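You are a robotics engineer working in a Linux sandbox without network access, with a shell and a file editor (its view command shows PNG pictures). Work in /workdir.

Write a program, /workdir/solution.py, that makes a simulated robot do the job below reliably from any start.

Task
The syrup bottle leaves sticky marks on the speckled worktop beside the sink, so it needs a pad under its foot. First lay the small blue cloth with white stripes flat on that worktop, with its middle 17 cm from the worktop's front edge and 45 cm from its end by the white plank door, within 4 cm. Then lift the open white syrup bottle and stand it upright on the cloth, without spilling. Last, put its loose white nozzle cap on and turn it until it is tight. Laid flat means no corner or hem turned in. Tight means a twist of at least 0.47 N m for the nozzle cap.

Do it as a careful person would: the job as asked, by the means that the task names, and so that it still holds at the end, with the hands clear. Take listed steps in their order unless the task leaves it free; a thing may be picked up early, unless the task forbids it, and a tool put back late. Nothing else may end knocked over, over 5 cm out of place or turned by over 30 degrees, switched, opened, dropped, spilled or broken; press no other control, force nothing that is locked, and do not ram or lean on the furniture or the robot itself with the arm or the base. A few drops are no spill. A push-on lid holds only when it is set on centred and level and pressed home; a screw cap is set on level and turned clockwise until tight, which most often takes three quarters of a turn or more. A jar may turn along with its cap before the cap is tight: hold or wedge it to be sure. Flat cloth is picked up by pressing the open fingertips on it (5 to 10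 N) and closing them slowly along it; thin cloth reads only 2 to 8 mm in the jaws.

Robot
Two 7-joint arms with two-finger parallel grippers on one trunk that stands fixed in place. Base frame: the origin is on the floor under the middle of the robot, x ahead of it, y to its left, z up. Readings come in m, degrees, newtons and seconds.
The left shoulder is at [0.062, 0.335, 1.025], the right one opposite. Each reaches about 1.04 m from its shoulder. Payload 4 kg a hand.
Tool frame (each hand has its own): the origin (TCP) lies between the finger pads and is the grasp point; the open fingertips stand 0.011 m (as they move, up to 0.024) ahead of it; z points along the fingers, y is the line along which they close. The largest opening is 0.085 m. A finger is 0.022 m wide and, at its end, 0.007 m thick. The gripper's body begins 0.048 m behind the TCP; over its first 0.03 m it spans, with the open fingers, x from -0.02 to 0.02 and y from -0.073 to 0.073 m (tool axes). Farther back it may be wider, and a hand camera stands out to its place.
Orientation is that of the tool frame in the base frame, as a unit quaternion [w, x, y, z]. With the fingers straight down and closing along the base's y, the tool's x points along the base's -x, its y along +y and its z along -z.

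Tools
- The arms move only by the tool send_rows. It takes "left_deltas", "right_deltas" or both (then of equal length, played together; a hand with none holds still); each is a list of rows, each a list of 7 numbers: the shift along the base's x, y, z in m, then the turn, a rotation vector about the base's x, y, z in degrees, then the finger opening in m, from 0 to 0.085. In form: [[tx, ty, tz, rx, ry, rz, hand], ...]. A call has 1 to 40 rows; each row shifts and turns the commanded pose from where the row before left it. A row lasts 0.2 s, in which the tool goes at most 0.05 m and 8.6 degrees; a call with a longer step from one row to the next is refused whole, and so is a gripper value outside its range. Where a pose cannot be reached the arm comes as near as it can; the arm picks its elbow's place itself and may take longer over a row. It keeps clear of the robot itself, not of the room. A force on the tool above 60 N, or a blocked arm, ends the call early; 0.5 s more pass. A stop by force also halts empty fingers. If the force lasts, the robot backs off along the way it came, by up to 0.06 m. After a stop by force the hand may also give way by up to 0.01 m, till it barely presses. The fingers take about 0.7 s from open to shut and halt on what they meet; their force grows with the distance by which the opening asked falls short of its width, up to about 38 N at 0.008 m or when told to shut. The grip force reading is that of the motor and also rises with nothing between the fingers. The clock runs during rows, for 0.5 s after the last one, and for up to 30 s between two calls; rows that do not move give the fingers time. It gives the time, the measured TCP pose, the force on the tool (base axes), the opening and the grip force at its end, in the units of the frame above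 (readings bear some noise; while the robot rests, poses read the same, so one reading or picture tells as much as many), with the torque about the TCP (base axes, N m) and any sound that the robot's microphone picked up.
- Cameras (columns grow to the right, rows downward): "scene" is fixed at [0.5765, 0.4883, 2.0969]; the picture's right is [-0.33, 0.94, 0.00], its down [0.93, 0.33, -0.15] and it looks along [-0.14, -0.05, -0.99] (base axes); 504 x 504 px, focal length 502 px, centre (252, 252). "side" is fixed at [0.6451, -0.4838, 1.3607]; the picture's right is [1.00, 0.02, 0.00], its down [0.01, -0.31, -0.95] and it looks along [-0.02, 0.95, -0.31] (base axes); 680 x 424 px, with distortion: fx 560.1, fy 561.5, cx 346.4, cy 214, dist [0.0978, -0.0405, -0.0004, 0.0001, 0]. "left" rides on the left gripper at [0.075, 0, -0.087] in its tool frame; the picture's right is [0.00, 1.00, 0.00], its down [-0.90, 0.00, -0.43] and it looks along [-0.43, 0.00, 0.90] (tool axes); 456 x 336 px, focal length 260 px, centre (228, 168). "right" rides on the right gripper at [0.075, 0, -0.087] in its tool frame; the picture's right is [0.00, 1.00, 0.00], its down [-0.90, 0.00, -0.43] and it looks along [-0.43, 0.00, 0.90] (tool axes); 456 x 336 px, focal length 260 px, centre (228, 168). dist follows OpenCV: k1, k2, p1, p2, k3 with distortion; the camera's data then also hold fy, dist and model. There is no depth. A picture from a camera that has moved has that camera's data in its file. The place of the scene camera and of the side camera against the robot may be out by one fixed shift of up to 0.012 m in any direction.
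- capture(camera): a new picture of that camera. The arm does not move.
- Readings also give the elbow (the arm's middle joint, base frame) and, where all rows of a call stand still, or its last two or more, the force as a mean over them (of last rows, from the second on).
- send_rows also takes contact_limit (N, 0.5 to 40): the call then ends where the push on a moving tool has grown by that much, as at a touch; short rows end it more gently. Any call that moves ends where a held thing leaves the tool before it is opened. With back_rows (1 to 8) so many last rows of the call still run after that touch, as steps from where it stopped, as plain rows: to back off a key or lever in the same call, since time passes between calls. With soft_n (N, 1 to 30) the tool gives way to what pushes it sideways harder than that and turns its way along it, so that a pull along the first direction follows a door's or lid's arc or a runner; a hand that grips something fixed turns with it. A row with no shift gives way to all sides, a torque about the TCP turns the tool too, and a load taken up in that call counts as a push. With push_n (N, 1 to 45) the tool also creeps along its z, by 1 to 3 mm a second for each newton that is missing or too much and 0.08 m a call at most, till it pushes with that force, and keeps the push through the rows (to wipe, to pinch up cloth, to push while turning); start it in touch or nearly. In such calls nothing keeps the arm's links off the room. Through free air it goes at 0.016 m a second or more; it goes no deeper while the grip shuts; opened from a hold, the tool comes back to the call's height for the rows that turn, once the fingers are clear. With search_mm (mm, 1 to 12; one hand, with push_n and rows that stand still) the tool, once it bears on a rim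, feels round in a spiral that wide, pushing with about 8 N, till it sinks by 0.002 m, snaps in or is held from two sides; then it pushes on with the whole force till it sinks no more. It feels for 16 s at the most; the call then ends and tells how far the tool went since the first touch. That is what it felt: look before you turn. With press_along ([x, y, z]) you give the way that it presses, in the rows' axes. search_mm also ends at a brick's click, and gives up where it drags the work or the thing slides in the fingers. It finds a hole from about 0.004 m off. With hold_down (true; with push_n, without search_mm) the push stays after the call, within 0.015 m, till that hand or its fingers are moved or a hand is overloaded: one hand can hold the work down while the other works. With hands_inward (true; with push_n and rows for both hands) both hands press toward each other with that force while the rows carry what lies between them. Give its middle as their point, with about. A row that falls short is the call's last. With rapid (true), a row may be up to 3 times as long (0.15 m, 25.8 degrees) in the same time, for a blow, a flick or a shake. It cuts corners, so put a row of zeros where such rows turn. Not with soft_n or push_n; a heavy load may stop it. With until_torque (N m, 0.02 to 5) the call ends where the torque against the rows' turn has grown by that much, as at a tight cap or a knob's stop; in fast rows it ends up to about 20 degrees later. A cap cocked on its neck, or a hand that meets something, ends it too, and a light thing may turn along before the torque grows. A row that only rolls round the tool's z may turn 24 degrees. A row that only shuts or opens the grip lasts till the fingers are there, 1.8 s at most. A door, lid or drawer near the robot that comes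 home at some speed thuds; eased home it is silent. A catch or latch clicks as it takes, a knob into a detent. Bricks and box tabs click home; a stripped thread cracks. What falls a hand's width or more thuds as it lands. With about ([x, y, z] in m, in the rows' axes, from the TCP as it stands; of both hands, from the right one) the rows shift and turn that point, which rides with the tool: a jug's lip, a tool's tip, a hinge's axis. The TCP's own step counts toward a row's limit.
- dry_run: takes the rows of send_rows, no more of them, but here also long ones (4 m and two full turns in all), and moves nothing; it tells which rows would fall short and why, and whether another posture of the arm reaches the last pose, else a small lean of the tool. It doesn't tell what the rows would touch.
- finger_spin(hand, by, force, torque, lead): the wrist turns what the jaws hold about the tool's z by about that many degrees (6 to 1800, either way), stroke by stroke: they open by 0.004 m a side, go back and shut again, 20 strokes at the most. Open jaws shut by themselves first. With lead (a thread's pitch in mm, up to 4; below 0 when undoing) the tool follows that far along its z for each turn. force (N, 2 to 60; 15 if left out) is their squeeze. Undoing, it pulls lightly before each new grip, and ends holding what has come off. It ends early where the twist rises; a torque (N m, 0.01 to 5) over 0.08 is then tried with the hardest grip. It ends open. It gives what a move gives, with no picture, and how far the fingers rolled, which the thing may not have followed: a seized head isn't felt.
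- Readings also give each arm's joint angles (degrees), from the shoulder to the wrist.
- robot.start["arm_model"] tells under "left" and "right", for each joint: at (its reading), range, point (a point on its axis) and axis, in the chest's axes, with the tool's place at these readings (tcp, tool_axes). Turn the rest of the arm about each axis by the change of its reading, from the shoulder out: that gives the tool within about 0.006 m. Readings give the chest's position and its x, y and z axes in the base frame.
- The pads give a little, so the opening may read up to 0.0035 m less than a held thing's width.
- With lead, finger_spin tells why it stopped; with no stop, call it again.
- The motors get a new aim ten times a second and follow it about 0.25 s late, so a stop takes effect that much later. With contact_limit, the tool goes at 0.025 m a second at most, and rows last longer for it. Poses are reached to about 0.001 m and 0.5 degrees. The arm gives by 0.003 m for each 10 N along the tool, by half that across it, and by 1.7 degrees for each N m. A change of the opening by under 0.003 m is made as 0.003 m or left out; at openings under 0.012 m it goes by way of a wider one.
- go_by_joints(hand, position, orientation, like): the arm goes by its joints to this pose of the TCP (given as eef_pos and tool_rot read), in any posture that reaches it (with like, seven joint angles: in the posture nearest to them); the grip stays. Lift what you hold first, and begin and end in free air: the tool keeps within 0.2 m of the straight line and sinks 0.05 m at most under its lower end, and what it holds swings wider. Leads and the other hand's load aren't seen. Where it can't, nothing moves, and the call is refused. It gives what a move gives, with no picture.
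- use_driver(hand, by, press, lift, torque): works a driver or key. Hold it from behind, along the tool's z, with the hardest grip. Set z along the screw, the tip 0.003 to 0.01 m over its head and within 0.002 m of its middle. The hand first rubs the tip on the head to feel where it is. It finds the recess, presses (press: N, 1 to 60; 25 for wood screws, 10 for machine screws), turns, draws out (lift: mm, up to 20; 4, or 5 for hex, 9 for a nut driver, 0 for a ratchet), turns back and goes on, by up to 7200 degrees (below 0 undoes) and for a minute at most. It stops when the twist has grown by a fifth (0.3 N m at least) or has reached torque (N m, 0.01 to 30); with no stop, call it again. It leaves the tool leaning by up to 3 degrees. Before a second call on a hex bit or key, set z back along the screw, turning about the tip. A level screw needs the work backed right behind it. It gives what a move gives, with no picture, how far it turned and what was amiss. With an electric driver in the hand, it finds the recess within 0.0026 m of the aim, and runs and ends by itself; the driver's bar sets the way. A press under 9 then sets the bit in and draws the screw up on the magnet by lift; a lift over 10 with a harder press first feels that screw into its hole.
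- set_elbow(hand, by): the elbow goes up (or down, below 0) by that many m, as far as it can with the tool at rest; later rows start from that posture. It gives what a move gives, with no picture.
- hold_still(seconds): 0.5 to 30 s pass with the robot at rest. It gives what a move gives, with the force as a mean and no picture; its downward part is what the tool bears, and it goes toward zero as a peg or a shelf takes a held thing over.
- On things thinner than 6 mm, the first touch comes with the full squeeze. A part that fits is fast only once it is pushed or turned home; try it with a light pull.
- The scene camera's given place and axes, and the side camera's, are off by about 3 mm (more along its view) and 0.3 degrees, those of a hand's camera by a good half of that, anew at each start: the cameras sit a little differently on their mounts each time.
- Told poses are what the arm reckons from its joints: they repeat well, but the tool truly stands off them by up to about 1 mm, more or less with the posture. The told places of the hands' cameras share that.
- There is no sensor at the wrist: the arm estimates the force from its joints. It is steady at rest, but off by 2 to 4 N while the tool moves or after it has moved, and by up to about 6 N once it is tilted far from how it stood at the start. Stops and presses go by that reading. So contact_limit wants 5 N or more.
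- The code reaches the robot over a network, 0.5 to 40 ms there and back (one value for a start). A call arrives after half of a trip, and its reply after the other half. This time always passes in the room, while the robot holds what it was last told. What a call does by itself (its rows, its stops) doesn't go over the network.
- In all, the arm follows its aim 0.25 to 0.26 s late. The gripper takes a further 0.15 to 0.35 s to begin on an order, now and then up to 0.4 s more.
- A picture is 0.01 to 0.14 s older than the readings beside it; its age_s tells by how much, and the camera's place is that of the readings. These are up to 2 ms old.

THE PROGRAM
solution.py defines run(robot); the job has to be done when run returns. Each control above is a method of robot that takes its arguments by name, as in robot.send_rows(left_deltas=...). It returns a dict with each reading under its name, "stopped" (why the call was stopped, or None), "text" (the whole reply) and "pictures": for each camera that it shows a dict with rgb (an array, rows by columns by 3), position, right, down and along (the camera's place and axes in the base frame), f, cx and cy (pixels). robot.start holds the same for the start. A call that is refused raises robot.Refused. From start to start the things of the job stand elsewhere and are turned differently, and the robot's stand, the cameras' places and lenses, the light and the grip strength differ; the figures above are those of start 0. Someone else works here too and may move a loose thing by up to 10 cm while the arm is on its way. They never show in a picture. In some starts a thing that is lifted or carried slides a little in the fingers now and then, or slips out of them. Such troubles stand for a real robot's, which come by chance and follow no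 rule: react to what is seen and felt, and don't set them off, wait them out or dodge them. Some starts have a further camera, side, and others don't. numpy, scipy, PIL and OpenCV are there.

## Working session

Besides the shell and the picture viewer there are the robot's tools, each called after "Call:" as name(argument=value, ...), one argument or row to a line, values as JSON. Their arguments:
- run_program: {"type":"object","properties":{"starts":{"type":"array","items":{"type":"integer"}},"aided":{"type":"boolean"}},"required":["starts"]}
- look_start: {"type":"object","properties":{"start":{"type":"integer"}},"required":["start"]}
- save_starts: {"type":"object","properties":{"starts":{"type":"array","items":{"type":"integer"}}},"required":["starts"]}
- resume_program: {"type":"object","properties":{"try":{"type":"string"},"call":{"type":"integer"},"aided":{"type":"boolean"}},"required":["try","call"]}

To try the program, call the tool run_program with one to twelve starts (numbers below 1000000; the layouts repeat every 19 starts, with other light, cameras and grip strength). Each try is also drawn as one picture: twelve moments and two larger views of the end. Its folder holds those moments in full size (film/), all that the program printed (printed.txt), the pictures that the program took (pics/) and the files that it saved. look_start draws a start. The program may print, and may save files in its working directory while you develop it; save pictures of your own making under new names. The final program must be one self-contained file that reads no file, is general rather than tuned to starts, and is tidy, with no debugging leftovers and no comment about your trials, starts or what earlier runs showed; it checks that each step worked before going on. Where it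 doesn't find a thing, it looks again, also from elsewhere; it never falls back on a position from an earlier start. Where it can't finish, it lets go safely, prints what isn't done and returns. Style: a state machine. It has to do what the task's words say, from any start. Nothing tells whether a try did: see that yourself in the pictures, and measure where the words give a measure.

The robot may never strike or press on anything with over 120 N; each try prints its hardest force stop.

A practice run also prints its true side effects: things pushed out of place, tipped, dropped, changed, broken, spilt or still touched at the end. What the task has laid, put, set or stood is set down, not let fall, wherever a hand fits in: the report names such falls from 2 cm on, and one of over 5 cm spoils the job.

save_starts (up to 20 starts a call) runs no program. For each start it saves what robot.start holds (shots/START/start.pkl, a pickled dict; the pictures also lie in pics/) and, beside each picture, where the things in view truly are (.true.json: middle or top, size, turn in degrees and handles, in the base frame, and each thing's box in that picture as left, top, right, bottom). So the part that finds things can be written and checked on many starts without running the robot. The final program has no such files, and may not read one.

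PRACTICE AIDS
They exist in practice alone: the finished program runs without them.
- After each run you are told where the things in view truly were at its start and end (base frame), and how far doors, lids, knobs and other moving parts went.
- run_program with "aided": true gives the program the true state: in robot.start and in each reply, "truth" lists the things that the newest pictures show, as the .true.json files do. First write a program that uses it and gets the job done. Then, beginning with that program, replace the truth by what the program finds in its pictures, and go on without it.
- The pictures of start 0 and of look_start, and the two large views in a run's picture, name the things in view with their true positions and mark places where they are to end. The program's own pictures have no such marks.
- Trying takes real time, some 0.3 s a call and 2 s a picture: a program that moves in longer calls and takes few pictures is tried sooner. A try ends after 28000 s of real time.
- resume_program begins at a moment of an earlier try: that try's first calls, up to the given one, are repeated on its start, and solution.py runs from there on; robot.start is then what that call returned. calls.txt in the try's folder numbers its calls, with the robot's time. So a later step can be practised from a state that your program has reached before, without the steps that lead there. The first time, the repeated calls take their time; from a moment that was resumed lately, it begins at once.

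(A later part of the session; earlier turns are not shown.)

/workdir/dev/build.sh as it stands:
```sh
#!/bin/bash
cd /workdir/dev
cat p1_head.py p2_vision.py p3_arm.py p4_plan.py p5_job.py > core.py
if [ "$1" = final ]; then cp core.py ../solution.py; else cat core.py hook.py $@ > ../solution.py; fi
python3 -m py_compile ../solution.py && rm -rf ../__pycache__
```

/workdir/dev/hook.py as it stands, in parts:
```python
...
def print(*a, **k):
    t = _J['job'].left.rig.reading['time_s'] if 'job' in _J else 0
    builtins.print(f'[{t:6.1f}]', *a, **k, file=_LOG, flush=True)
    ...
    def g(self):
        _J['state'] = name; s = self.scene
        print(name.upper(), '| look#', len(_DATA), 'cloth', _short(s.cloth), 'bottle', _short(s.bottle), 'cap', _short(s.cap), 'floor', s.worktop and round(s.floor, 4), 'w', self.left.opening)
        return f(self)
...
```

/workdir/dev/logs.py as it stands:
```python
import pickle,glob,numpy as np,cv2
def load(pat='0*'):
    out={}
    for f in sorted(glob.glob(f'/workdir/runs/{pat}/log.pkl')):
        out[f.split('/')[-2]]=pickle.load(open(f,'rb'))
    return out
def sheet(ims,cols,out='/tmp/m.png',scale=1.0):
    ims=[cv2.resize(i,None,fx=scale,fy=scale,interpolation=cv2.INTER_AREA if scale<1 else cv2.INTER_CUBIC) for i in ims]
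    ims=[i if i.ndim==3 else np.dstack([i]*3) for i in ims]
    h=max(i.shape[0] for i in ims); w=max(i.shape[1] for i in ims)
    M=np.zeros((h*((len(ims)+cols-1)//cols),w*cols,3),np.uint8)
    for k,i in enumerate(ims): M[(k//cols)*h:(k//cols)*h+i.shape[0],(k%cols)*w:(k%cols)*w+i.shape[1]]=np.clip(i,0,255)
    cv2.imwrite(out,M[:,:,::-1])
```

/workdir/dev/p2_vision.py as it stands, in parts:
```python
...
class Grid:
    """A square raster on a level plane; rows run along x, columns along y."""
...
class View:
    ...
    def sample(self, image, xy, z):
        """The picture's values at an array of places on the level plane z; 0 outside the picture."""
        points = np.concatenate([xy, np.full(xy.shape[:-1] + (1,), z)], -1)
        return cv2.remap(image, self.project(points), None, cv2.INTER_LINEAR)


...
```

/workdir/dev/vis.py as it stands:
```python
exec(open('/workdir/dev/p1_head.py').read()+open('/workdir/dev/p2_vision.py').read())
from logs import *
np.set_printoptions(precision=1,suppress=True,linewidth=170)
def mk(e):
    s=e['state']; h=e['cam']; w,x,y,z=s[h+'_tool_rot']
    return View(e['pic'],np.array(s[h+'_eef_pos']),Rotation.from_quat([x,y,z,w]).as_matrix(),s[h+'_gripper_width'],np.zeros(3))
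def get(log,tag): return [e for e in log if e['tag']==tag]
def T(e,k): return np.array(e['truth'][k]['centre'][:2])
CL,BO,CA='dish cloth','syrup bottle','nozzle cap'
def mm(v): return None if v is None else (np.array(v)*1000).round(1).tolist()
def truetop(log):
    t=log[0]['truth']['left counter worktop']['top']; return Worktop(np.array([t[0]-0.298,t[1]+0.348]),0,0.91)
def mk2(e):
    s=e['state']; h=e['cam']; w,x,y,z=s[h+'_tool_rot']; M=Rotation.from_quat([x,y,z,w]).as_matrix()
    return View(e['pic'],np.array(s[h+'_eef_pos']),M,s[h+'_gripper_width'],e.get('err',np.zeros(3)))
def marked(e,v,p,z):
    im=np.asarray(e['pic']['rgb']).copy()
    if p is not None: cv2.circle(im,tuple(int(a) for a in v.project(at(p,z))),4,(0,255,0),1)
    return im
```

```bash
cd /workdir/dev && awk '/GRIP_CAP/{f=1} f' ../runs/019_start114/log.txt | sed "s/'cloth': ([^)]*), //; s/| look# [0-9]* cloth \[\[[^]]*\][^]]*\]//" | cut -c1-200; cat ../runs/019_start114/printed.txt | head
```

```text
[ 100.1] GRIP_CAP  bottle [[0.5445, 0.4694], 60, False] cap [[0.5317, 0.3107], None] floor 0.9093 w 0.0852
[ 103.7]    look 16 {'bottle': ([0.545, 0.47, 0.984], -122.0, 0), 'cap': ([0.53, 0.31, 0.94], 90.0, 0)}
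[ 105.4]    look 17 {'bottle': ([0.545, 0.47, 0.984], -122.0, 0), 'cap': ([0.53, 0.31, 0.94], 90.0, 0)}
[ 109.8]    look 18 {'bottle': ([0.545, 0.47, 0.984], -122.0, 0), 'cap': ([0.53, 0.31, 0.94], 90.0, 0)}
[ 112.0]    look 19 {'bottle': ([0.545, 0.47, 0.984], -122.0, 0), 'cap': ([0.53, 0.31, 0.94], 90.0, 0)}
[ 116.5] SET_CAP_ON  bottle [[0.5445, 0.4694], 60, False] cap [[0.53, 0.31], None] floor 0.9093 w 0.0343
[ 118.7]    ! send_rows ['heard: thud', 'stopped in row 9 (left hand): the held thing left the tool; the commanded pose is now the measured one']
[ 118.7] SET_CAP_ON: the left hand did not get through: stopped in row 9 (left hand): the held thing left the tool; the commanded pose is now the measured one
[ 118.7] RECOVER  bottle [[0.5445, 0.4694], 60, False] cap [[0.53, 0.31], None] floor 0.9093 w 0.0231
[ 123.8]    touch True -2.2
[ 129.2] FIND_THINGS  bottle [[0.5445, 0.4694], 60, False] cap [[0.525, 0.3066], None] floor 0.9093 w 0.0852
[ 130.5]    look 20 {'bottle': ([0.545, 0.47, 0.984], -122.0, 0), 'cap': ([0.491, 0.368, 0.923], 27.0, 109)}
[ 132.8]    look 21 {'bottle': ([0.545, 0.47, 0.984], -122.0, 0), 'cap': ([0.491, 0.368, 0.923], 27.0, 109)}
[ 135.6]    look 22 {'bottle': ([0.545, 0.47, 0.984], -122.0, 0), 'cap': ([0.491, 0.368, 0.923], 27.0, 109)}
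[ 135.6] CHOOSE_STEP  bottle [[0.5441, 0.4698], 57, False] cap [[0.507, 0.3526], 317] floor 0.9093 w 0.0852
[ 138.8]    look 23 {'bottle': ([0.545, 0.47, 0.984], -122.0, 0), 'cap': ([0.491, 0.368, 0.923], 27.0, 109)}
[ 138.8] STAND_CAP_UP  bottle [[0.5441, 0.4698], 57, False] cap [[0.507, 0.3526], 317] floor 0.9093 w 0.0852
[ 138.8] TURN_TOPPLED_CAP  bottle [[0.5441, 0.4698], 57, False] cap [[0.507, 0.3526], 317] floor 0.9093 w 0.0852
[ 143.7]    look 24 {'bottle': ([0.545, 0.47, 0.984], -122.0, 0), 'cap': ([0.491, 0.368, 0.923], 27.0, 109)}
[ 145.8]    look 25 {'bottle': ([0.545, 0.47, 0.984], -122.0, 0), 'cap': ([0.491, 0.368, 0.923], 27.0, 109)}
[ 157.6]    touch True 0.3
[ 162.5] FIND_THINGS  bottle [[0.5441, 0.4698], 57, False] cap [[0.5598, 0.3184], None] floor 0.9093 w 0.0852
[ 165.6]    look 26 {'bottle': ([0.545, 0.47, 0.984], -122.0, 0), 'cap': ([0.543, 0.335, 0.923], 31.0, 109)}
[ 169.4]    look 27 {'bottle': ([0.545, 0.47, 0.984], -122.0, 0), 'cap': ([0.543, 0.335, 0.923], 31.0, 109)}
[ 169.4] CHOOSE_STEP  bottle [[0.5445, 0.4694], 58, False] cap [[0.5628, 0.3264], 337] floor 0.9093 w 0.0852
[ 172.0]    look 28 {'bottle': ([0.545, 0.47, 0.984], -122.0, 0), 'cap': ([0.543, 0.335, 0.923], 31.0, 109)}
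[ 172.0] STAND_CAP_UP  bottle [[0.5445, 0.4694], 58, False] cap [[0.5628, 0.3264], 337] floor 0.9093 w 0.0852
[ 172.0] TURN_TOPPLED_CAP  bottle [[0.5445, 0.4694], 58, False] cap [[0.5628, 0.3264], 337] floor 0.9093 w 0.0852
[ 175.6]    look 29 {'bottle': ([0.545, 0.47, 0.984], -122.0, 0), 'cap': ([0.543, 0.335, 0.923], 31.0, 109)}
[ 178.0]    look 30 {'bottle': ([0.545, 0.47, 0.984], -122.0, 0), 'cap': ([0.543, 0.335, 0.923], 31.0, 109)}
[ 187.0]    touch True 2.2
[ 191.9] FIND_THINGS  bottle [[0.5445, 0.4694], 58, False] cap [[0.5598, 0.3184], None] floor 0.9093 w 0.0852
[ 194.2]    look 31 {'bottle': ([0.545, 0.47, 0.984], -122.0, 0), 'cap': ([0.54, 0.33, 0.923], 25.0, 109)}
[ 196.5]    look 32 {'bottle': ([0.545, 0.47, 0.984], -122.0, 0), 'cap': ([0.54, 0.33, 0.923], 25.0, 109)}
[ 196.5] CHOOSE_STEP  bottle [[0.5441, 0.4694], 57, False] cap [[0.5588, 0.3184], 329] floor 0.9093 w 0.0852
[ 199.8]    look 33 {'bottle': ([0.545, 0.47, 0.984], -122.0, 0), 'cap': ([0.54, 0.33, 0.923], 25.0, 109)}
[ 199.8] STAND_CAP_UP  bottle [[0.5441, 0.4694], 57, False] cap [[0.5588, 0.3184], 329] floor 0.9093 w 0.0852
[ 204.6]    look 34 {'bottle': ([0.545, 0.47, 0.984], -122.0, 0), 'cap': ([0.54, 0.33, 0.923], 25.0, 109)}
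[ 207.5]    look 35 {'bottle': ([0.545, 0.47, 0.984], -122.0, 0), 'cap': ([0.54, 0.33, 0.923], 25.0, 109)}
[ 222.8]    touch True -2.2
[ 228.0] FIND_THINGS  bottle [[0.5441, 0.4694], 57, False] cap [[0.5636, 0.3144], None] floor 0.9093 w 0.0852
[ 230.9]    look 36 {'bottle': ([0.545, 0.47, 0.984], -122.0, 0), 'cap': ([0.564, 0.312, 0.94], 107.0, 0)}
[ 234.7]    look 37 {'bottle': ([0.545, 0.47, 0.984], -122.0, 0), 'cap': ([0.564, 0.312, 0.94], 107.0, 0)}
[ 234.7] CHOOSE_STEP  bottle [[0.5441, 0.4696], 58, False] cap [[0.5638, 0.3124], None] floor 0.9093 w 0.0852
[ 238.0]    look 38 {'bottle': ([0.545, 0.47, 0.984], -122.0, 0), 'cap': ([0.564, 0.312, 0.94], 107.0, 0)}
[ 238.0] CHECK_BOTTLE  bottle [[0.5441, 0.4696], 58, False] cap [[0.5638, 0.3124], None] floor 0.9093 w 0.0852
[ 239.6]    look 39 {'bottle': ([0.545, 0.47, 0.984], -122.0, 0), 'cap': ([0.564, 0.312, 0.94], 107.0, 0)}
[ 240.5]    look 40 {'bottle': ([0.545, 0.47, 0.984], -122.0, 0), 'cap': ([0.564, 0.312, 0.94], 107.0, 0)}
[ 240.5] GRIP_CAP  bottle [[0.5445, 0.469], 57, False] cap [[0.5638, 0.3124], None] floor 0.9093 w 0.0852
[ 243.4]    look 41 {'bottle': ([0.545, 0.47, 0.984], -122.0, 0), 'cap': ([0.564, 0.312, 0.94], 107.0, 0)}
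[ 245.1]    look 42 {'bottle': ([0.545, 0.47, 0.984], -122.0, 0), 'cap': ([0.564, 0.312, 0.94], 107.0, 0)}
[ 250.2]    look 43 {'bottle': ([0.545, 0.47, 0.984], -122.0, 0), 'cap': ([0.564, 0.312, 0.94], 107.0, 0)}
[ 252.4]    look 44 {'bottle': ([0.545, 0.47, 0.984], -122.0, 0), 'cap': ([0.564, 0.312, 0.94], 107.0, 0)}
[ 256.8] SET_CAP_ON  bottle [[0.5445, 0.469], 57, False] cap [[0.5643, 0.3126], None] floor 0.9093 w 0.034
[ 260.8]    look 45 {'bottle': ([0.545, 0.47, 0.984], -122.0, 0), 'cap': ([0.489, 0.473, 1.12], 97.0, 12)}
[ 266.9]    touch True -4.4
[ 266.9] HOLD_BOTTLE  bottle [[0.5441, 0.4698], 58, False] cap [[0.5643, 0.3126], None] floor 0.9093 w 0.034
[ 282.0] SEAT_CAP  bottle [[0.5441, 0.4698], 58, False] cap [[0.5643, 0.3126], None] floor 0.9093 w 0.034
[ 283.0]    touch True -0.2
[ 300.2]    ! send_rows ['the left tool went since the first touch: [0.0038, -0.0021, 0.0]']
[ 300.2] SET_CAP_ON  bottle [[0.5441, 0.4698], 58, False] cap [[0.5643, 0.3126], None] floor 0.9093 w 0.034
[ 302.2]    look 46 {'bottle': ([0.544, 0.47, 0.984], -123.0, 0), 'cap': ([0.489, 0.473, 1.12], 97.0, 12)}
[ 307.1]    touch True -4.2
[ 307.1] SEAT_CAP  bottle [[0.5423, 0.4704], 57, False] cap [[0.5643, 0.3126], None] floor 0.9093 w 0.034
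[ 308.1]    touch True 0.0
[ 325.3]    ! send_rows ['the left tool went since the first touch: [0.0032, -0.0059, 0.0004]']
[ 325.3] SEAT_CAP: the cap does not go over the neck
[ 325.3] RECOVER  bottle [[0.5423, 0.4704], 57, False] cap [[0.5643, 0.3126], None] floor 0.9093 w 0.034
[ 345.6]    touch True 9.0
[ 350.6] FIND_THINGS  bottle [[0.5423, 0.4704], 57, False] cap [[0.5598, 0.3184], None] floor 0.9093 w 0.0848
[ 352.6]    look 47 {'bottle': ([0.545, 0.471, 0.984], -124.0, 0), 'cap': ([0.559, 0.318, 0.94], 100.0, 0)}
[ 356.4]    look 48 {'bottle': ([0.545, 0.471, 0.984], -124.0, 0), 'cap': ([0.559, 0.318, 0.94], 100.0, 0)}
[ 356.4] CHOOSE_STEP  bottle [[0.5443, 0.4708], 56, False] cap [[0.5593, 0.3182], None] floor 0.9093 w 0.0848
[ 359.9]    look 49 {'bottle': ([0.545, 0.471, 0.984], -124.0, 0), 'cap': ([0.559, 0.318, 0.94], 100.0, 0)}
[ 363.8]    look 50 {'bottle': ([0.545, 0.471, 0.984], -124.0, 0), 'cap': ([0.559, 0.318, 0.94], 100.0, 0)}
[ 367.6]    look 51 {'bottle': ([0.545, 0.471, 0.984], -124.0, 0), 'cap': ([0.559, 0.318, 0.94], 100.0, 0)}
[ 369.1]    look 52 {'bottle': ([0.545, 0.471, 0.984], -124.0, 0), 'cap': ([0.559, 0.318, 0.94], 100.0, 0)}
[ 371.2]    look 53 {'bottle': ([0.545, 0.471, 0.984], -124.0, 0), 'cap': ([0.559, 0.318, 0.94], 100.0, 0)}
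[ 373.2]    look 54 {'bottle': ([0.545, 0.471, 0.984], -124.0, 0), 'cap': ([0.559, 0.318, 0.94], 100.0, 0)}
[ 375.7]    look 55 {'bottle': ([0.545, 0.471, 0.984], -124.0, 0), 'cap': ([0.559, 0.318, 0.94], 100.0, 0)}
[ 375.7] Giving up: the cloth is not to be seen
[ 375.7] Not done: tightening the cap
[ 375.7] goal [0.547 0.471] err [-0.0015  0.001   0.    ]
```

View /workdir/runs/019_start114/film.png

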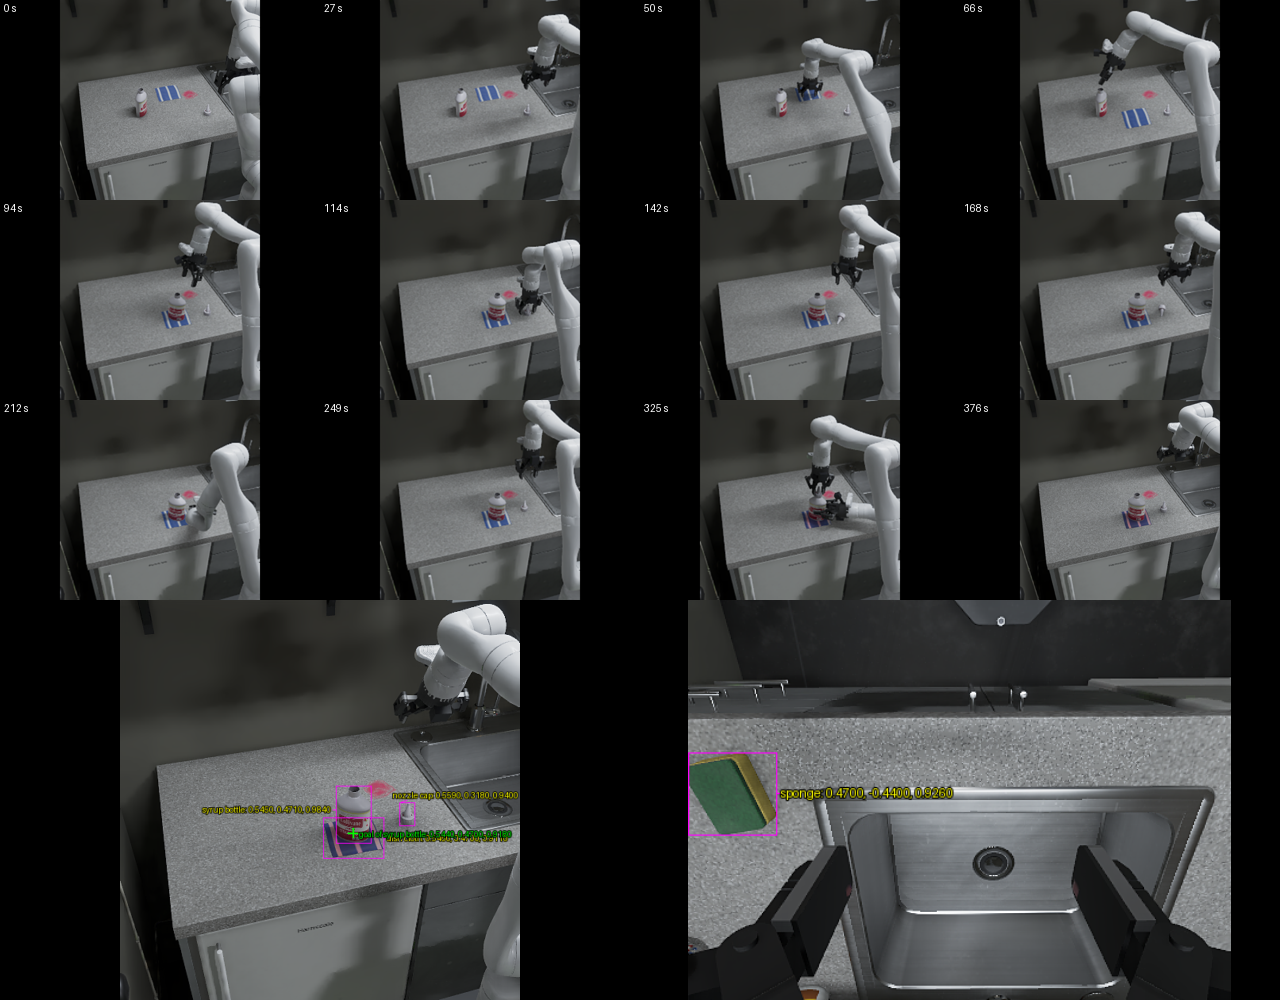

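```bash
cd /workdir/dev && cat > t18.py <<'EOF'
from vis import *
l=load('019_start114')['019_start114']
sheet([l[i]['pic']['rgb'] for i in (40,45,46,47,49,50)],3,scale=1.15)
EOF
python3 t18.py; ls ../runs/019_start114/film
```

```text
00_0s.png
01_27s.png
02_50s.png
03_66s.png
04_94s.png
05_114s.png
06_142s.png
07_168s.png
08_212s.png
09_249s.png
10_325s.png
11_376s.png
```

View /tmp/m.png

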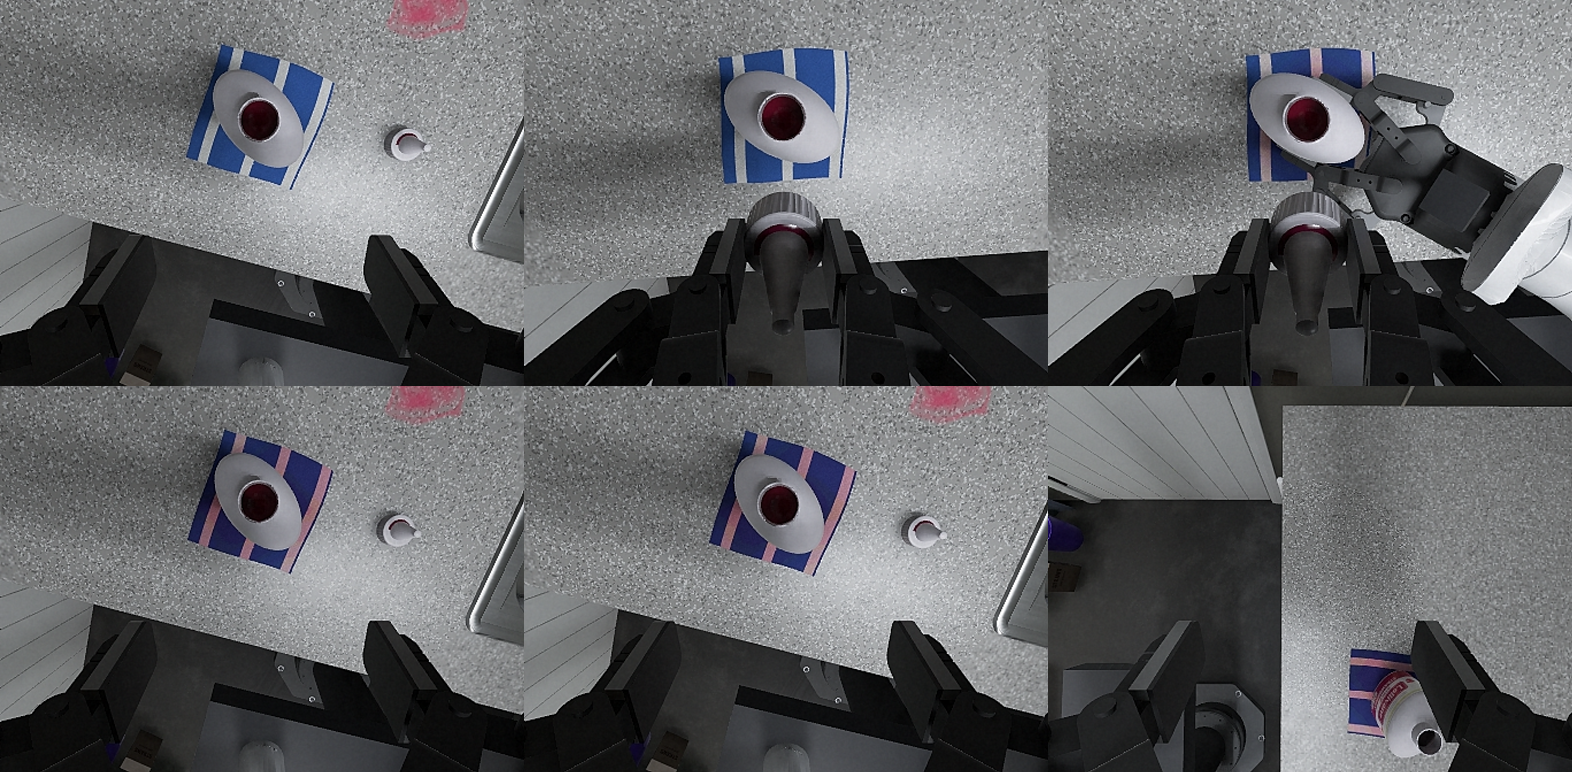

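```bash
cd /workdir/dev && cat > tint.py <<'EOF'
from vis import *
import sys
def tint(e):
    v=mk2(e); c=T(e,CL); g=Grid(c,0.055,0.001)
    rgb=np.asarray(e['pic']['rgb'],np.float32); P=v.sample(rgb,g.xy,0.911).reshape(-1,3); cl=v.sample(v.clear,g.xy,0.911).ravel()>0.99
    lg=np.log(P+8); m=cl&(lg[:,2]-lg[:,1]>0.25)&(P[:,2]>50)
    if m.sum()<200: return None
    return round(float(np.median(lg[m,0]-lg[m,1])),2)
if __name__=='__main__':
    for k,l in load(sys.argv[1]).items():
        if len(l)<12: continue
        a=[e for e in l if e['tag'] in('check_bottle',)] or l[8:9]
        fin=[e for e in l if e['cam']=='left'][-1]
        print(k,tint(a[-1]),fin['tag'],tint(fin),'grip',max(e['state']['left_grasp_force'] for e in l),max(e['state']['right_grasp_force'] for e in l))
EOF
python3 tint.py '0*'; sed -n '/^28[0-9]/,$p' ../runs/019_start114/calls.txt | head -5; grep -n "go_by_joints" ../runs/019_start114/calls.txt; awk '$1>=183 && $1<=222' ../runs/019_start114/calls.txt | tr '\n' ';'
```

```text
007_start1 -0.44 end -0.46 grip 32.6 31.5
007_start2 None end -0.48 grip 41.2 40.0
007_start3 None end -0.47 grip 38.2 37.1
007_start4 -0.36 end -0.42 grip 35.3 33.8
007_start5 None end -0.4 grip 34.2 32.8
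007_start6 -0.41 end -0.46 grip 32.3 31.3
008_start10 None end -0.41 grip 41.1 40.4
008_start11 None end -0.48 grip 38.1 37.0
008_start12 None end -0.44 grip 41.4 39.4
008_start13 -0.41 end -0.45 grip 32.5 31.5
008_start14 None end -0.49 grip 44.4 42.6
008_start15 -0.36 end -0.46 grip 34.1 33.0
008_start16 None end -0.5 grip 38.2 37.1
008_start17 None end -0.47 grip 37.4 36.2
008_start18 None end -0.47 grip 33.2 32.3
008_start7 -0.39 end -0.47 grip 31.1 30.4
008_start8 -0.32 end -0.38 grip 41.2 39.5
008_start9 None end -0.49 grip 38.3 37.7
010_start20 -0.47 final_check -0.47 grip 33.8 36.0
010_start28 -0.48 final_check -0.49 grip 38.8 41.5
011_start100 -0.44 final_check -0.44 grip 35.4 36.4
011_start101 -0.46 final_check -0.46 grip 34.0 35.4
011_start102 -0.43 final_check -0.43 grip 40.3 38.2
011_start103 -0.52 final_check -0.52 grip 38.6 40.9
011_start104 -0.4 slide_cloth -0.41 grip 0.2 0.2
011_start105 -0.42 final_check -0.42 grip 34.2 36.8
011_start106 -0.5 final_check -0.51 grip 33.7 26.8
011_start107 -0.48 final_check -0.48 grip 34.0 32.4
011_start108 -0.38 final_check -0.34 grip 36.0 34.6
011_start109 -0.54 final_check -0.54 grip 39.3 36.3
011_start110 -0.41 final_check -0.42 grip 35.5 37.4
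011_start111 -0.46 final_check -0.47 grip 33.1 29.1
014_start108 None assess None grip 36.2 0.2
015_start100 None lying -0.43 grip 34.7 0.1
015_start102 None lying -0.4 grip 35.8 0.2
015_start104 None lying -0.38 grip 31.4 0.1
015_start106 None lying -0.51 grip 33.5 0.2
015_start109 None lying -0.54 grip 38.8 0.1
015_start110 None lying None grip 35.0 0.1
016_start104 -0.4 find_things -0.38 grip 0.2 0.2
016_start107 -0.48 final_check -0.48 grip 33.9 0.2
016_start108 -0.46 final_check -0.46 grip 35.7 0.2
017_start104 -0.39 final_check -0.4 grip 31.7 0.2
017_start108 -0.46 final_check -0.46 grip 35.3 0.2
017_start112 -0.45 final_check -0.46 grip 33.1 0.2
017_start113 -0.38 final_check -0.38 grip 38.2 0.1
017_start115 -0.46 final_check -0.47 grip 35.8 0.3
017_start116 -0.46 final_check -0.46 grip 38.1 0.2
017_start117 -0.46 final_check -0.47 grip 31.6 0.2
017_start118 -0.41 final_check -0.41 grip 35.7 0.1
017_start119 None find_things -0.35 grip 0.2 0.2
019_start108 -0.46 final_check -0.46 grip 35.9 0.2
019_start114 -0.48 choose_step -0.1 grip 38.7 38.3
019_start119 -0.45 final_check -0.46 grip 32.9 0.2
019_start123 -0.43 final_check -0.43 grip 28.2 0.2
019_start126 -0.41 final_check -0.41 grip 39.4 0.2
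019_start127 -0.48 final_check -0.48 grip 30.9 0.2
019_start130 -0.4 final_check -0.4 grip 32.7 0.2
019_start135 -0.38 final_check -0.39 grip 35.9 0.2
1:1 2.6 s go_by_joints
2:2 14.4 s go_by_joints
189:189 275.9 s go_by_joints
209:209 339.1 s go_by_joints
183 260.9 s capture;184 262.0 s send_rows;185 262.8 s send_rows;186 263.5 s send_rows;187 265.4 s send_rows;188 266.9 s send_rows;189 275.9 s go_by_joints;190 277.2 s send_rows;191 279.3 s send_rows;192 281.2 s send_rows;193 282.0 s send_rows;194 283.0 s send_rows;195 300.2 s send_rows;196 301.3 s send_rows;197 302.2 s send_rows;198 302.3 s capture;199 303.3 s send_rows;200 304.0 s send_rows;201 304.7 s send_rows;202 307.1 s send_rows;203 308.1 s send_rows;204 325.3 s send_rows;205 326.4 s send_rows;206 327.7 s send_rows;207 329.4 s send_rows;208 330.9 s send_rows;209 339.1 s go_by_joints;210 339.8 s send_rows;211 341.1 s send_rows;212 342.4 s send_rows;213 344.5 s send_rows;214 345.6 s send_rows;215 346.9 s send_rows;216 349.4 s send_rows;217 350.6 s send_rows;218 352.6 s send_rows;219 352.7 s capture;220 355.0 s send_rows;221 356.4 s send_rows;222 356.5 s capture;
```

```bash
cd /workdir/dev && cat exp_twist.py | head -50; grep -v "   look" ../runs/011_start108/log.txt | cut -c1-150 | tail -32; python3 - <<'EOF'
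import sys; sys.path.insert(0,'/workdir/dev')
from tint import *
l=load('011_start108')['011_start108']
for i,e in enumerate(l):
    if i>20 and e['cam']=='left': print(i,e['tag'],tint(e),e['state']['time_s'],e['state']['right_gripper_width'],e['state']['right_grasp_force'])
import glob
ims=[cv2.imread(f)[600:1000,688:1232,::-1] for f in sorted(glob.glob('/workdir/runs/019*/film.png'))]
sheet(ims,4,scale=0.7)
EOF
```

```text
import numpy as np
from scipy.spatial.transform import Rotation
def run(robot):
    f=open('log.txt','w')
    def yaw(r,h):
        w,x,y,z=r[h+'_tool_rot']; M=Rotation.from_quat([x,y,z,w]).as_matrix(); return np.degrees(np.arctan2(M[1,1],M[0,1]))
    y0=yaw(robot.start,'left'); yr=yaw(robot.start,'right'); cmd=[0.0]
    def show(tag,r,truth=False):
        s=f"{tag:6s} cmd {cmd[0]:6.1f} defl {yaw(r,'left')-y0-cmd[0]:5.2f} rdefl {yaw(r,'right')-yr:5.2f} L {r['left_ft_torque'][2]:5.2f} R {r['right_ft_torque'][2]:5.2f} w {r['left_gripper_width']:.4f} {r['right_gripper_width']:.4f} g {r['left_grasp_force']:.0f} {r['right_grasp_force']:.0f}"
        if truth:
            t={x['name']:x for x in robot.capture(camera='left')['truth']}
            s+=f" cap {t.get('nozzle cap',{}).get('yaw')} bot {t.get('syrup bottle',{}).get('yaw')}"
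        print(s,file=f,flush=True)
    def turn(a,o,tag,truth=False):
        cmd[0]+=a
        show(tag,robot.send_rows(left_deltas=[[0,0,0,0,0,a,o],[0,0,0,0,0,0,o],[0,0,0,0,0,0,o]]),truth)
    show('start',robot.start,True)
    for a in (3,3,-3,-3): turn(a,0.045,'free')
    robot.send_rows(left_deltas=[[0,0,0,0,0,0,0]]); turn(0,0,'shut',True)
    for i in range(16): turn(-1.5,0,'tight',i%2==1)
    robot.send_rows(left_deltas=[[0,0,0,0,0,0,0.045]]); turn(0,0.045,'open',True)
    for a in (-3,3,3): turn(a,0.045,'free')
    robot.send_rows(left_deltas=[[0,0,0,0,0,0,0]]); turn(0,0,'shut')
    for i in range(14): turn(1.5 if i<8 else 4,0,'undo',i%2==1)
[  71.9] CARRY_BOTTLE | look# 17 cloth [0.4957 0.4202] bottle (array([0.4806, 0.534 ]), -42.0) cap [0.4803 0.2599] floor 0.9103 w 0.026 err [0. 0.]
[  77.9]    ! send_rows ['stopped in row 20 (left hand): the held thing left the tool; the commanded pose is now the measured one']
[  77.9] CARRY_BOTTLE: the left hand did not get through: stopped in row 20 (left hand): the held thing left the tool; the commanded pose is now the m
[  77.9] RECOVER | look# 17 cloth [0.4957 0.4202] bottle (array([0.4806, 0.534 ]), -42.0) cap [0.4803 0.2599] floor 0.9103 w 0.0 err [0. 0.]
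[  81.6] ASSESS | look# 17 cloth [0.4957 0.4202] bottle (array([0.4806, 0.534 ]), -42.0) cap [0.4803 0.2599] floor 0.9103 w 0.0852 err [0. 0.]
[  86.3] PLAN_SLIDE | look# 20 cloth [0.4957 0.4202] bottle (array([0.4836, 0.4526]), 67.0) cap [0.4802 0.2597] floor 0.9103 w 0.0852 err [0. 0.]
[  88.6] GRIP_BOTTLE | look# 21 cloth [0.4953 0.4201] bottle (array([0.4836, 0.4526]), 67.0) cap [0.4802 0.2597] floor 0.9103 w 0.0852 err [0. 0.]
[  97.0] CARRY_BOTTLE | look# 24 cloth [0.4953 0.4201] bottle (array([0.4836, 0.453 ]), 67.0) cap [0.4802 0.2597] floor 0.9103 w 0.0264 err [0. 0.]
[ 105.8] CHECK_BOTTLE | look# 24 cloth [0.4953 0.4201] bottle (array([0.4953, 0.4201]), 60.229002849551094) cap [0.4802 0.2597] floor 0.9103 w 0.0848 
[ 115.4] GRIP_CAP | look# 27 cloth [0.4957 0.4204] bottle (array([0.4942, 0.4216]), 58.0) cap [0.4802 0.2597] floor 0.9103 w 0.0848 err [-0.0003  0.  
[ 131.2] HOLD_BOTTLE | look# 30 cloth [0.4957 0.4204] bottle (array([0.4942, 0.4216]), 58.0) cap [0.4803 0.2598] floor 0.9103 w 0.034 err [-0.0003  0.
[ 150.1] SEAT_CAP | look# 31 cloth [0.4957 0.4204] bottle (array([0.4946, 0.4218]), 60.0) cap [0.4803 0.2598] floor 0.9103 w 0.034 err [-0.0003  0.   
[ 154.4] slid [-0.      0.0002]
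[ 156.6] depth 0.00046128448563265145
[ 160.7]    ! send_rows ['the left tool went since the first touch: [0.0013, 0.0011, -0.0127]', 'stopped in row 5 (left hand): it sank and bears again
[ 160.7] depth after search 0.013461284485632774
[ 160.7] TIGHTEN | look# 33 cloth [0.4957 0.4204] bottle (array([0.4944, 0.4218]), 62.0) cap [0.4803 0.2598] floor 0.9103 w 0.034 err [-0.0003  0.    
[ 194.5]    ! finger_spin ['fingers rolled: 332.0', 'strokes: 4', 'stopped: the twist at the wrist rose to the torque asked for']
[ 194.5] ['fingers rolled: 332.0', 'strokes: 4', 'stopped: the twist at the wrist rose to the torque asked for'] 0.0037000000000000366
[ 200.3] twist 0.32 0.34
[ 201.5] twist 0.59 0.58
[ 202.6] twist 0.62 0.51
[ 203.7] twist 0.75 0.56
[ 204.9] twist 0.81 0.65
[ 204.9] LET_GO | look# 33 cloth [0.4957 0.4204] bottle (array([0.4944, 0.4218]), 62.0) cap [0.4803 0.2598] floor 0.9103 w 0.0343 err [-0.0003  0.    
[ 213.2] FINAL_CHECK | look# 33 cloth [0.4957 0.4204] bottle (array([0.4944, 0.4218]), 62.0) cap [0.4803 0.2598] floor 0.9103 w 0.0852 err [-0.0003  0
[ 218.0] final None Cloth(middle=array([0.495 , 0.4218]), outline=array([[0.432 , 0.355 ],
       [0.558 , 0.355 ],
       [0.558 , 0.4885],
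       [0.432 , 0.4885]]), whole=True, flat=False)
[ 218.0] The job is done.
[ 218.0] goal [0.497 0.419]
21 grip_bottle -0.42 89.4 0.0852 0.0
22 grip_bottle -0.41 91.3 0.0852 0.1
23 grip_bottle -0.4 92.7 0.0852 0.1
24 check_bottle -0.39 107.1 0.0852 0.2
25 check_bottle -0.39 110.2 0.0852 0.0
26 check_bottle -0.38 115.4 0.0852 0.0
27 grip_cap -0.36 118.6 0.0852 0.1
28 grip_cap -0.31 119.9 0.0852 0.1
29 grip_cap -0.18 131.2 0.0852 0.0
30 hold_bottle -0.36 135.7 0.0852 0.1
31 seat_cap -0.34 152.0 0.0491 33.9
32 seat_cap -0.38 154.4 0.0491 34.6
33 final_check -0.34 218.0 0.0852 0.0
```

View /tmp/m.png

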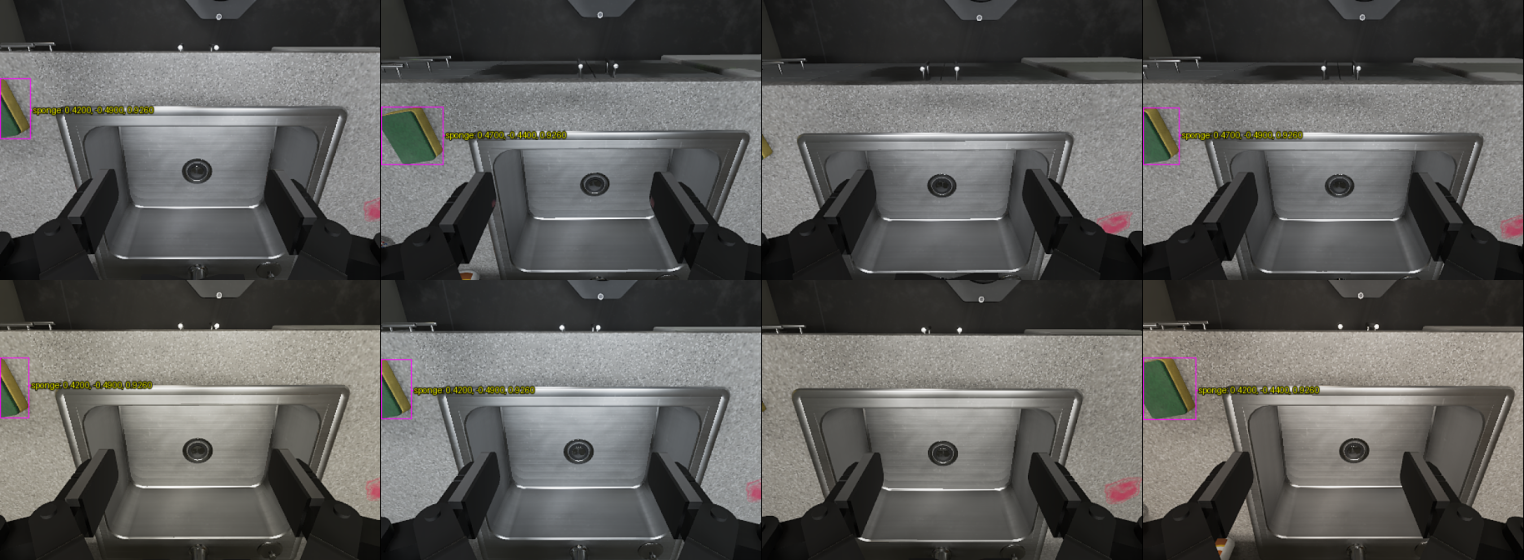

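```bash
cd /workdir/dev && cat > x_spill.py <<'EOF'
import numpy as np, cv2
def run(robot):
    f=open('log.txt','w')
    def tint(tag):
        r=robot.capture(camera='scene'); p=r['pictures']['scene']
        P=np.array([[0.545+dx,0.47+dy,0.911] for dx in np.arange(-.06,.06,.003) for dy in np.arange(-.06,.06,.003)])-np.array(p['position'])
        z=P@p['along']; u=(p['cx']+p['f']*(P@p['right'])/z).astype(int); v=(p['cy']+p['f']*(P@p['down'])/z).astype(int)
        c=np.asarray(p['rgb'],float)[v,u]; lg=np.log(c+8); m=(lg[:,2]-lg[:,1]>0.2)
        r2=robot.capture(camera='left'); im=np.log(np.asarray(r2['pictures']['left']['rgb'],float)+8).reshape(-1,3); m2=(im[:,2]-im[:,1]>0.25)&(im[:,2]>4)
        r3=robot.capture(camera='right'); im3=np.log(np.asarray(r3['pictures']['right']['rgb'],float)+8).reshape(-1,3); m3=(im3[:,2]-im3[:,1]>0.25)&(im3[:,2]>4)
        print(tag,'scene',m.sum(),np.median(lg[m,0]-lg[m,1]) if m.any() else None,'left',m2.sum(),np.median(im[m2,0]-im[m2,1]) if m2.any() else None,'right',m3.sum(),np.median(im3[m3,0]-im3[m3,1]) if m3.any() else None,file=f,flush=True)
    tint('start')
    r=robot.hold_still(seconds=30); print(r['right_gripper_width'],r['right_grasp_force'],r['right_force'],r['left_force'],file=f); tint('held 30')
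    r=robot.hold_still(seconds=30); tint('held 60')
    r=robot.send_rows(left_deltas=[[0]*7]*5,push_n=6); print(r['text'][-300:],file=f); r=robot.hold_still(seconds=15); tint('pushed')
    r=robot.send_rows(left_deltas=[[0]*7]*5,push_n=6,search_mm=5); print(r['text'],file=f); tint('searched')
EOF
cp x_spill.py ../solution.py
```

```text
(no output)
```

Call:
resume_program(
  try="019_start114",
  call=194,
  aided=true,
)

```text
start 114: the program ran to its end; ended at 378 s after 20 calls; force stops 0; side effects: syrup strawberry is still touched; syrup strawberry/cap is still touched; picture: runs/020_start114/film.png
truly, at the start (base frame, m): dish cloth middle [0.754, 0.447, 0.911], its own corners [[0.691, 0.515, 0.913], [0.689, 0.39, 0.912], [0.813, 0.381, 0.911], [0.816, 0.507, 0.912]], 100% lying open; left counter worktop top [0.688, 0.568, 0.91], turned -90.0 degrees; syrup bottle middle [0.631, 0.625, 0.983], turned -29.0 degrees; nozzle cap middle [0.53, 0.31, 0.94], turned 90.0 degrees
truly, at the end (base frame, m): dish cloth middle [0.548, 0.469, 0.911], its own corners [[0.491, 0.54, 0.913], [0.479, 0.416, 0.912], [0.603, 0.4, 0.911], [0.614, 0.525, 0.912]], 100% lying open; left counter worktop top [0.688, 0.568, 0.91], turned -90.0 degrees; syrup bottle middle [0.547, 0.468, 0.984], turned -123.0 degrees; nozzle cap middle [0.547, 0.468, 1.074], turned 98.0 degrees
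truly, parts that move: second light switch rocker turns from -7 (shut) to 7 (open) degrees: 7 at the start, 7 to 7 on the way, 7 at the end; light switch rocker turns from -7 (shut) to 7 (open) degrees: 7 at the start, 7 to 7 on the way, 7 at the end
```

```bash
cd /workdir/dev; ./build.sh; cat ../runs/020_start114/log.txt | cut -c1-220
```

```text
start scene 471 -0.05129329438755059 left 4356 -0.4054651081081646 right 1193 -0.30368241379822214
0.0496 37.9 [-1.9, -0.9, 0.2] [0.4, 1.3, 0.7]
held 30 scene 474 -0.0606246218164348 left 4163 -0.37156355643248284 right 1630 -0.33647223662121295
held 60 scene 457 -0.08223809823697215 left 4423 -0.3677247801253176 right 1795 -0.4054651081081646
rasp_force: 38.6
right_joint angles: [59.5, 62.8, 0.4, 65.1, -3.2, -28.1, 2.5]
right_elbow: [0.2551, -0.01, 1.2169]
left joints allow a turn about the tool's z of: [170.0, -230.0]
chest position: [-0.0002, -0.0001, 1.0247]
chest axes: [[1.0, 0.0, 0.0001], [0.0, 1.0, 0.0001], [-0.0001, -0.0001, 1.0]]
pushed scene 461 -0.09352605801082392 left 4301 -0.3659342693515293 right 1692 -0.4054651081081646
time_s: 378.2
left_eef_pos: [0.5476, 0.4677, 1.0782]
left_tool_rot: [-0.004, 0.999, -0.031, 0.0]
left_force: [-3.2, 7.1, 6.8]
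left_mean force: [-1.05, 0.61, 6.42]
left_ft_torque: [-0.24, 0.31, -0.29]
left_gripper_width: 0.034
left_grasp_force: 39.2
left_joint angles: [-12.3, 27.0, 5.9, 65.2, -2.3, 87.7, 21.3]
left_elbow: [0.2462, 0.3759, 1.399]
right_eef_pos: [0.5421, 0.4613, 0.971]
right_tool_rot: [-0.313, 0.67, 0.366, 0.565]
right_force: [0.0, -2.7, 0.2]
right_mean force: [-1.66, -0.98, -0.1]
right_ft_torque: [0.19, 0.41, -0.39]
right_gripper_width: 0.0496
right_grasp_force: 38.2
right_joint angles: [59.0, 62.9, -0.1, 65.3, -2.9, -28.6, 2.0]
right_elbow: [0.258, -0.0121, 1.2171]
left joints allow a turn about the tool's z of: [170.0, -230.0]
the left tool went since the first touch: [0.0037, -0.003, 0.0]
chest position: [-0.0002, 0.0, 1.0247]
chest axes: [[1.0, 0.0, 0.0002], [0.0, 1.0, 0.0], [-0.0002, 0.0, 1.0]]
searched scene 504 -0.07574672974303387 left 4302 -0.3654597734944649 right 1553 -0.41616039722491216
```

```bash
cd /workdir/dev && python3 - <<'EOF'
s=open('x_spill.py').read()
i=s.index("    tint('start')")
s=s[:i]+'''    tint('start')
    print(robot.start['left_force'],robot.start['right_force'],file=f)
    for k in range(4):
        r=robot.send_rows(left_deltas=[[0,0,0.012,0,0,0,0]]); print(r['left_force'],r['right_force'],r['right_gripper_width'],r['stopped'],file=f); tint('up')
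    for k in range(4):
        r=robot.hold_still(seconds=6); tint('open 6 s')
'''
open('x_spill2.py','w').write(s)
EOF
cp x_spill2.py ../solution.py
```

```text
(no output)
```

Call:
resume_program(
  try="019_start114",
  call=195,
  aided=true,
)

```text
start 114: the program ran to its end; ended at 330 s after 35 calls; force stops 0; side effects: syrup strawberry is still touched; syrup strawberry/cap is still touched; picture: runs/021_start114/film.png
truly, at the start (base frame, m): dish cloth middle [0.754, 0.447, 0.911], its own corners [[0.691, 0.515, 0.913], [0.689, 0.39, 0.912], [0.813, 0.381, 0.911], [0.816, 0.507, 0.912]], 100% lying open; left counter worktop top [0.688, 0.568, 0.91], turned -90.0 degrees; syrup bottle middle [0.631, 0.625, 0.983], turned -29.0 degrees; nozzle cap middle [0.53, 0.31, 0.94], turned 90.0 degrees
truly, at the end (base frame, m): dish cloth middle [0.545, 0.47, 0.911], its own corners [[0.485, 0.539, 0.912], [0.479, 0.414, 0.912], [0.603, 0.403, 0.911], [0.609, 0.528, 0.911]], 100% lying open; left counter worktop top [0.688, 0.568, 0.91], turned -90.0 degrees; syrup bottle middle [0.543, 0.47, 0.984], turned -123.0 degrees; nozzle cap middle [0.547, 0.466, 1.119], turned 97.0 degrees
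```

```bash
cd /workdir/dev && ./build.sh; cat ../runs/021_start114/log.txt | cut -c1-220
```

```text
start scene 520 0.10221842418501303 left 3450 -0.2231435513142097 right 1021 -0.03636764417087468
[-3.3, 4.7, 7.0] [2.7, -3.3, -1.3]
[-2.1, 3.5, 0.4] [-0.7, -4.3, 0.0] 0.0496 None
up scene 517 0.10536051565782634 left 3383 -0.21357410029805912 right 1161 -0.03278982282299081
[-0.9, 1.6, 0.3] [-1.4, -2.9, 0.6] 0.0496 None
up scene 460 0.09237332013101529 left 3315 -0.2006706954621511 right 653 -0.04348511193973881
[0.5, 1.2, -0.3] [-2.1, -2.7, 0.3] 0.0496 None
up scene 484 0.0984400728132524 left 3040 -0.19415601444095776 right 802 -0.029633424177987644
[-0.9, 2.7, 0.1] [-2.2, -3.1, 0.3] 0.0496 None
up scene 479 0.10178269430994247 left 2797 -0.1782482314063185 right 707 -0.03922071315328157
open 6 s scene 478 0.09273187159851348 left 2923 -0.13353139262452274 right 930 -0.03126017849066676
open 6 s scene 487 0.08701137698962969 left 2553 -0.1112256351102241 right 709 -0.06899287148695166
open 6 s scene 477 0.08455738802806279 left 2760 -0.09763846956391609 right 950 -0.06669137449867213
open 6 s scene 479 0.08455738802806279 left 2695 -0.10536051565782634 right 934 -0.04879016416943216
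```

```bash
cd /workdir/dev && python3 - <<'EOF'
s=open('x_spill.py').read()
i=s.index("    tint('start')")
s=s[:i]+'''    tint('start')
    for a in (60,150,240,330):
      for d in (0.003,0.006):
        u=d*np.array([np.cos(np.radians(a)),np.sin(np.radians(a))])
        r=robot.send_rows(left_deltas=[[u[0]/4,u[1]/4,0,0,0,0,0]]*4); r=robot.hold_still(seconds=5)
        print(a,d,r['left_force'],r['right_force'],r['right_gripper_width'],r['right_grasp_force'],file=f)
        r=robot.send_rows(left_deltas=[[-u[0]/4,-u[1]/4,0,0,0,0,0]]*4); r=robot.hold_still(seconds=4); tint('  ')
'''
s=s.replace("r=robot.capture(camera='scene'); p=r['pictures']['scene']","p=robot.start['pictures'].get('scene') if 0 else robot.capture(camera='scene')['pictures']['scene']")
open('x_spill3.py','w').write(s)
EOF
cp x_spill3.py ../solution.py
```

```text
(no output)
```

Call:
resume_program(
  try="019_start114",
  call=194,
  aided=true,
)

```text
start 114: the program ran to its end; ended at 385 s after 59 calls; force stops 0; side effects: syrup strawberry is still touched; syrup strawberry/cap is still touched; picture: runs/022_start114/film.png
truly, at the start (base frame, m): dish cloth middle [0.754, 0.447, 0.911], its own corners [[0.691, 0.515, 0.913], [0.689, 0.39, 0.912], [0.813, 0.381, 0.911], [0.816, 0.507, 0.912]], 100% lying open; left counter worktop top [0.688, 0.568, 0.91], turned -90.0 degrees; syrup bottle middle [0.631, 0.625, 0.983], turned -29.0 degrees; nozzle cap middle [0.53, 0.31, 0.94], turned 90.0 degrees
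truly, at the end (base frame, m): dish cloth middle [0.545, 0.47, 0.911], its own corners [[0.483, 0.538, 0.913], [0.479, 0.413, 0.912], [0.604, 0.404, 0.911], [0.607, 0.529, 0.912]], 100% lying open; left counter worktop top [0.688, 0.568, 0.91], turned -90.0 degrees; syrup bottle middle [0.543, 0.47, 0.984], turned -123.0 degrees; nozzle cap middle [0.543, 0.47, 1.074], turned 98.0 degrees
```

```bash
cd /workdir/dev && ./build.sh; cat ../runs/022_start114/log.txt | sed 's/\(\.[0-9][0-9][0-9]\)[0-9]*/\1/g' | cut -c1-220
```

```text
start scene 465 0.019 left 3943 -0.295 right 949 -0.182
60 0.003 [-0.6, -0.7, 0.8] [-0.7, 0.5, -0.7] 0.049 38.1
   scene 478 0.0 left 4069 -0.256 right 1129 -0.207
60 0.006 [-3.5, -3.0, 1.1] [2.4, 2.0, 0.1] 0.049 38.5
   scene 470 0.0 left 3902 -0.251 right 1191 -0.204
150 0.003 [2.7, 2.2, -0.6] [-3.3, -2.5, 0.3] 0.049 38.9
   scene 476 0.0 left 3974 -0.248 right 1115 -0.209
150 0.006 [5.4, 0.7, -0.7] [-2.4, -2.0, 0.2] 0.049 38.3
   scene 467 0.0 left 3733 -0.251 right 1330 -0.258
240 0.003 [3.2, 3.8, 0.5] [-3.9, -3.7, 0.7] 0.049 38.0
   scene 466 -0.023 left 3815 -0.248 right 1360 -0.271
240 0.006 [2.9, 5.4, -0.4] [-3.5, -4.0, 1.0] 0.049 38.5
   scene 467 -0.017 left 3657 -0.248 right 1082 -0.276
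330 0.003 [-3.0, 3.2, 0.3] [2.0, -2.6, 0.6] 0.049 38.2
   scene 471 -0.019 left 3782 -0.246 right 1272 -0.276
330 0.006 [-4.2, 2.8, 1.8] [1.8, -2.3, -1.0] 0.049 38.1
   scene 464 -0.018 left 3736 -0.243 right 1223 -0.273
```

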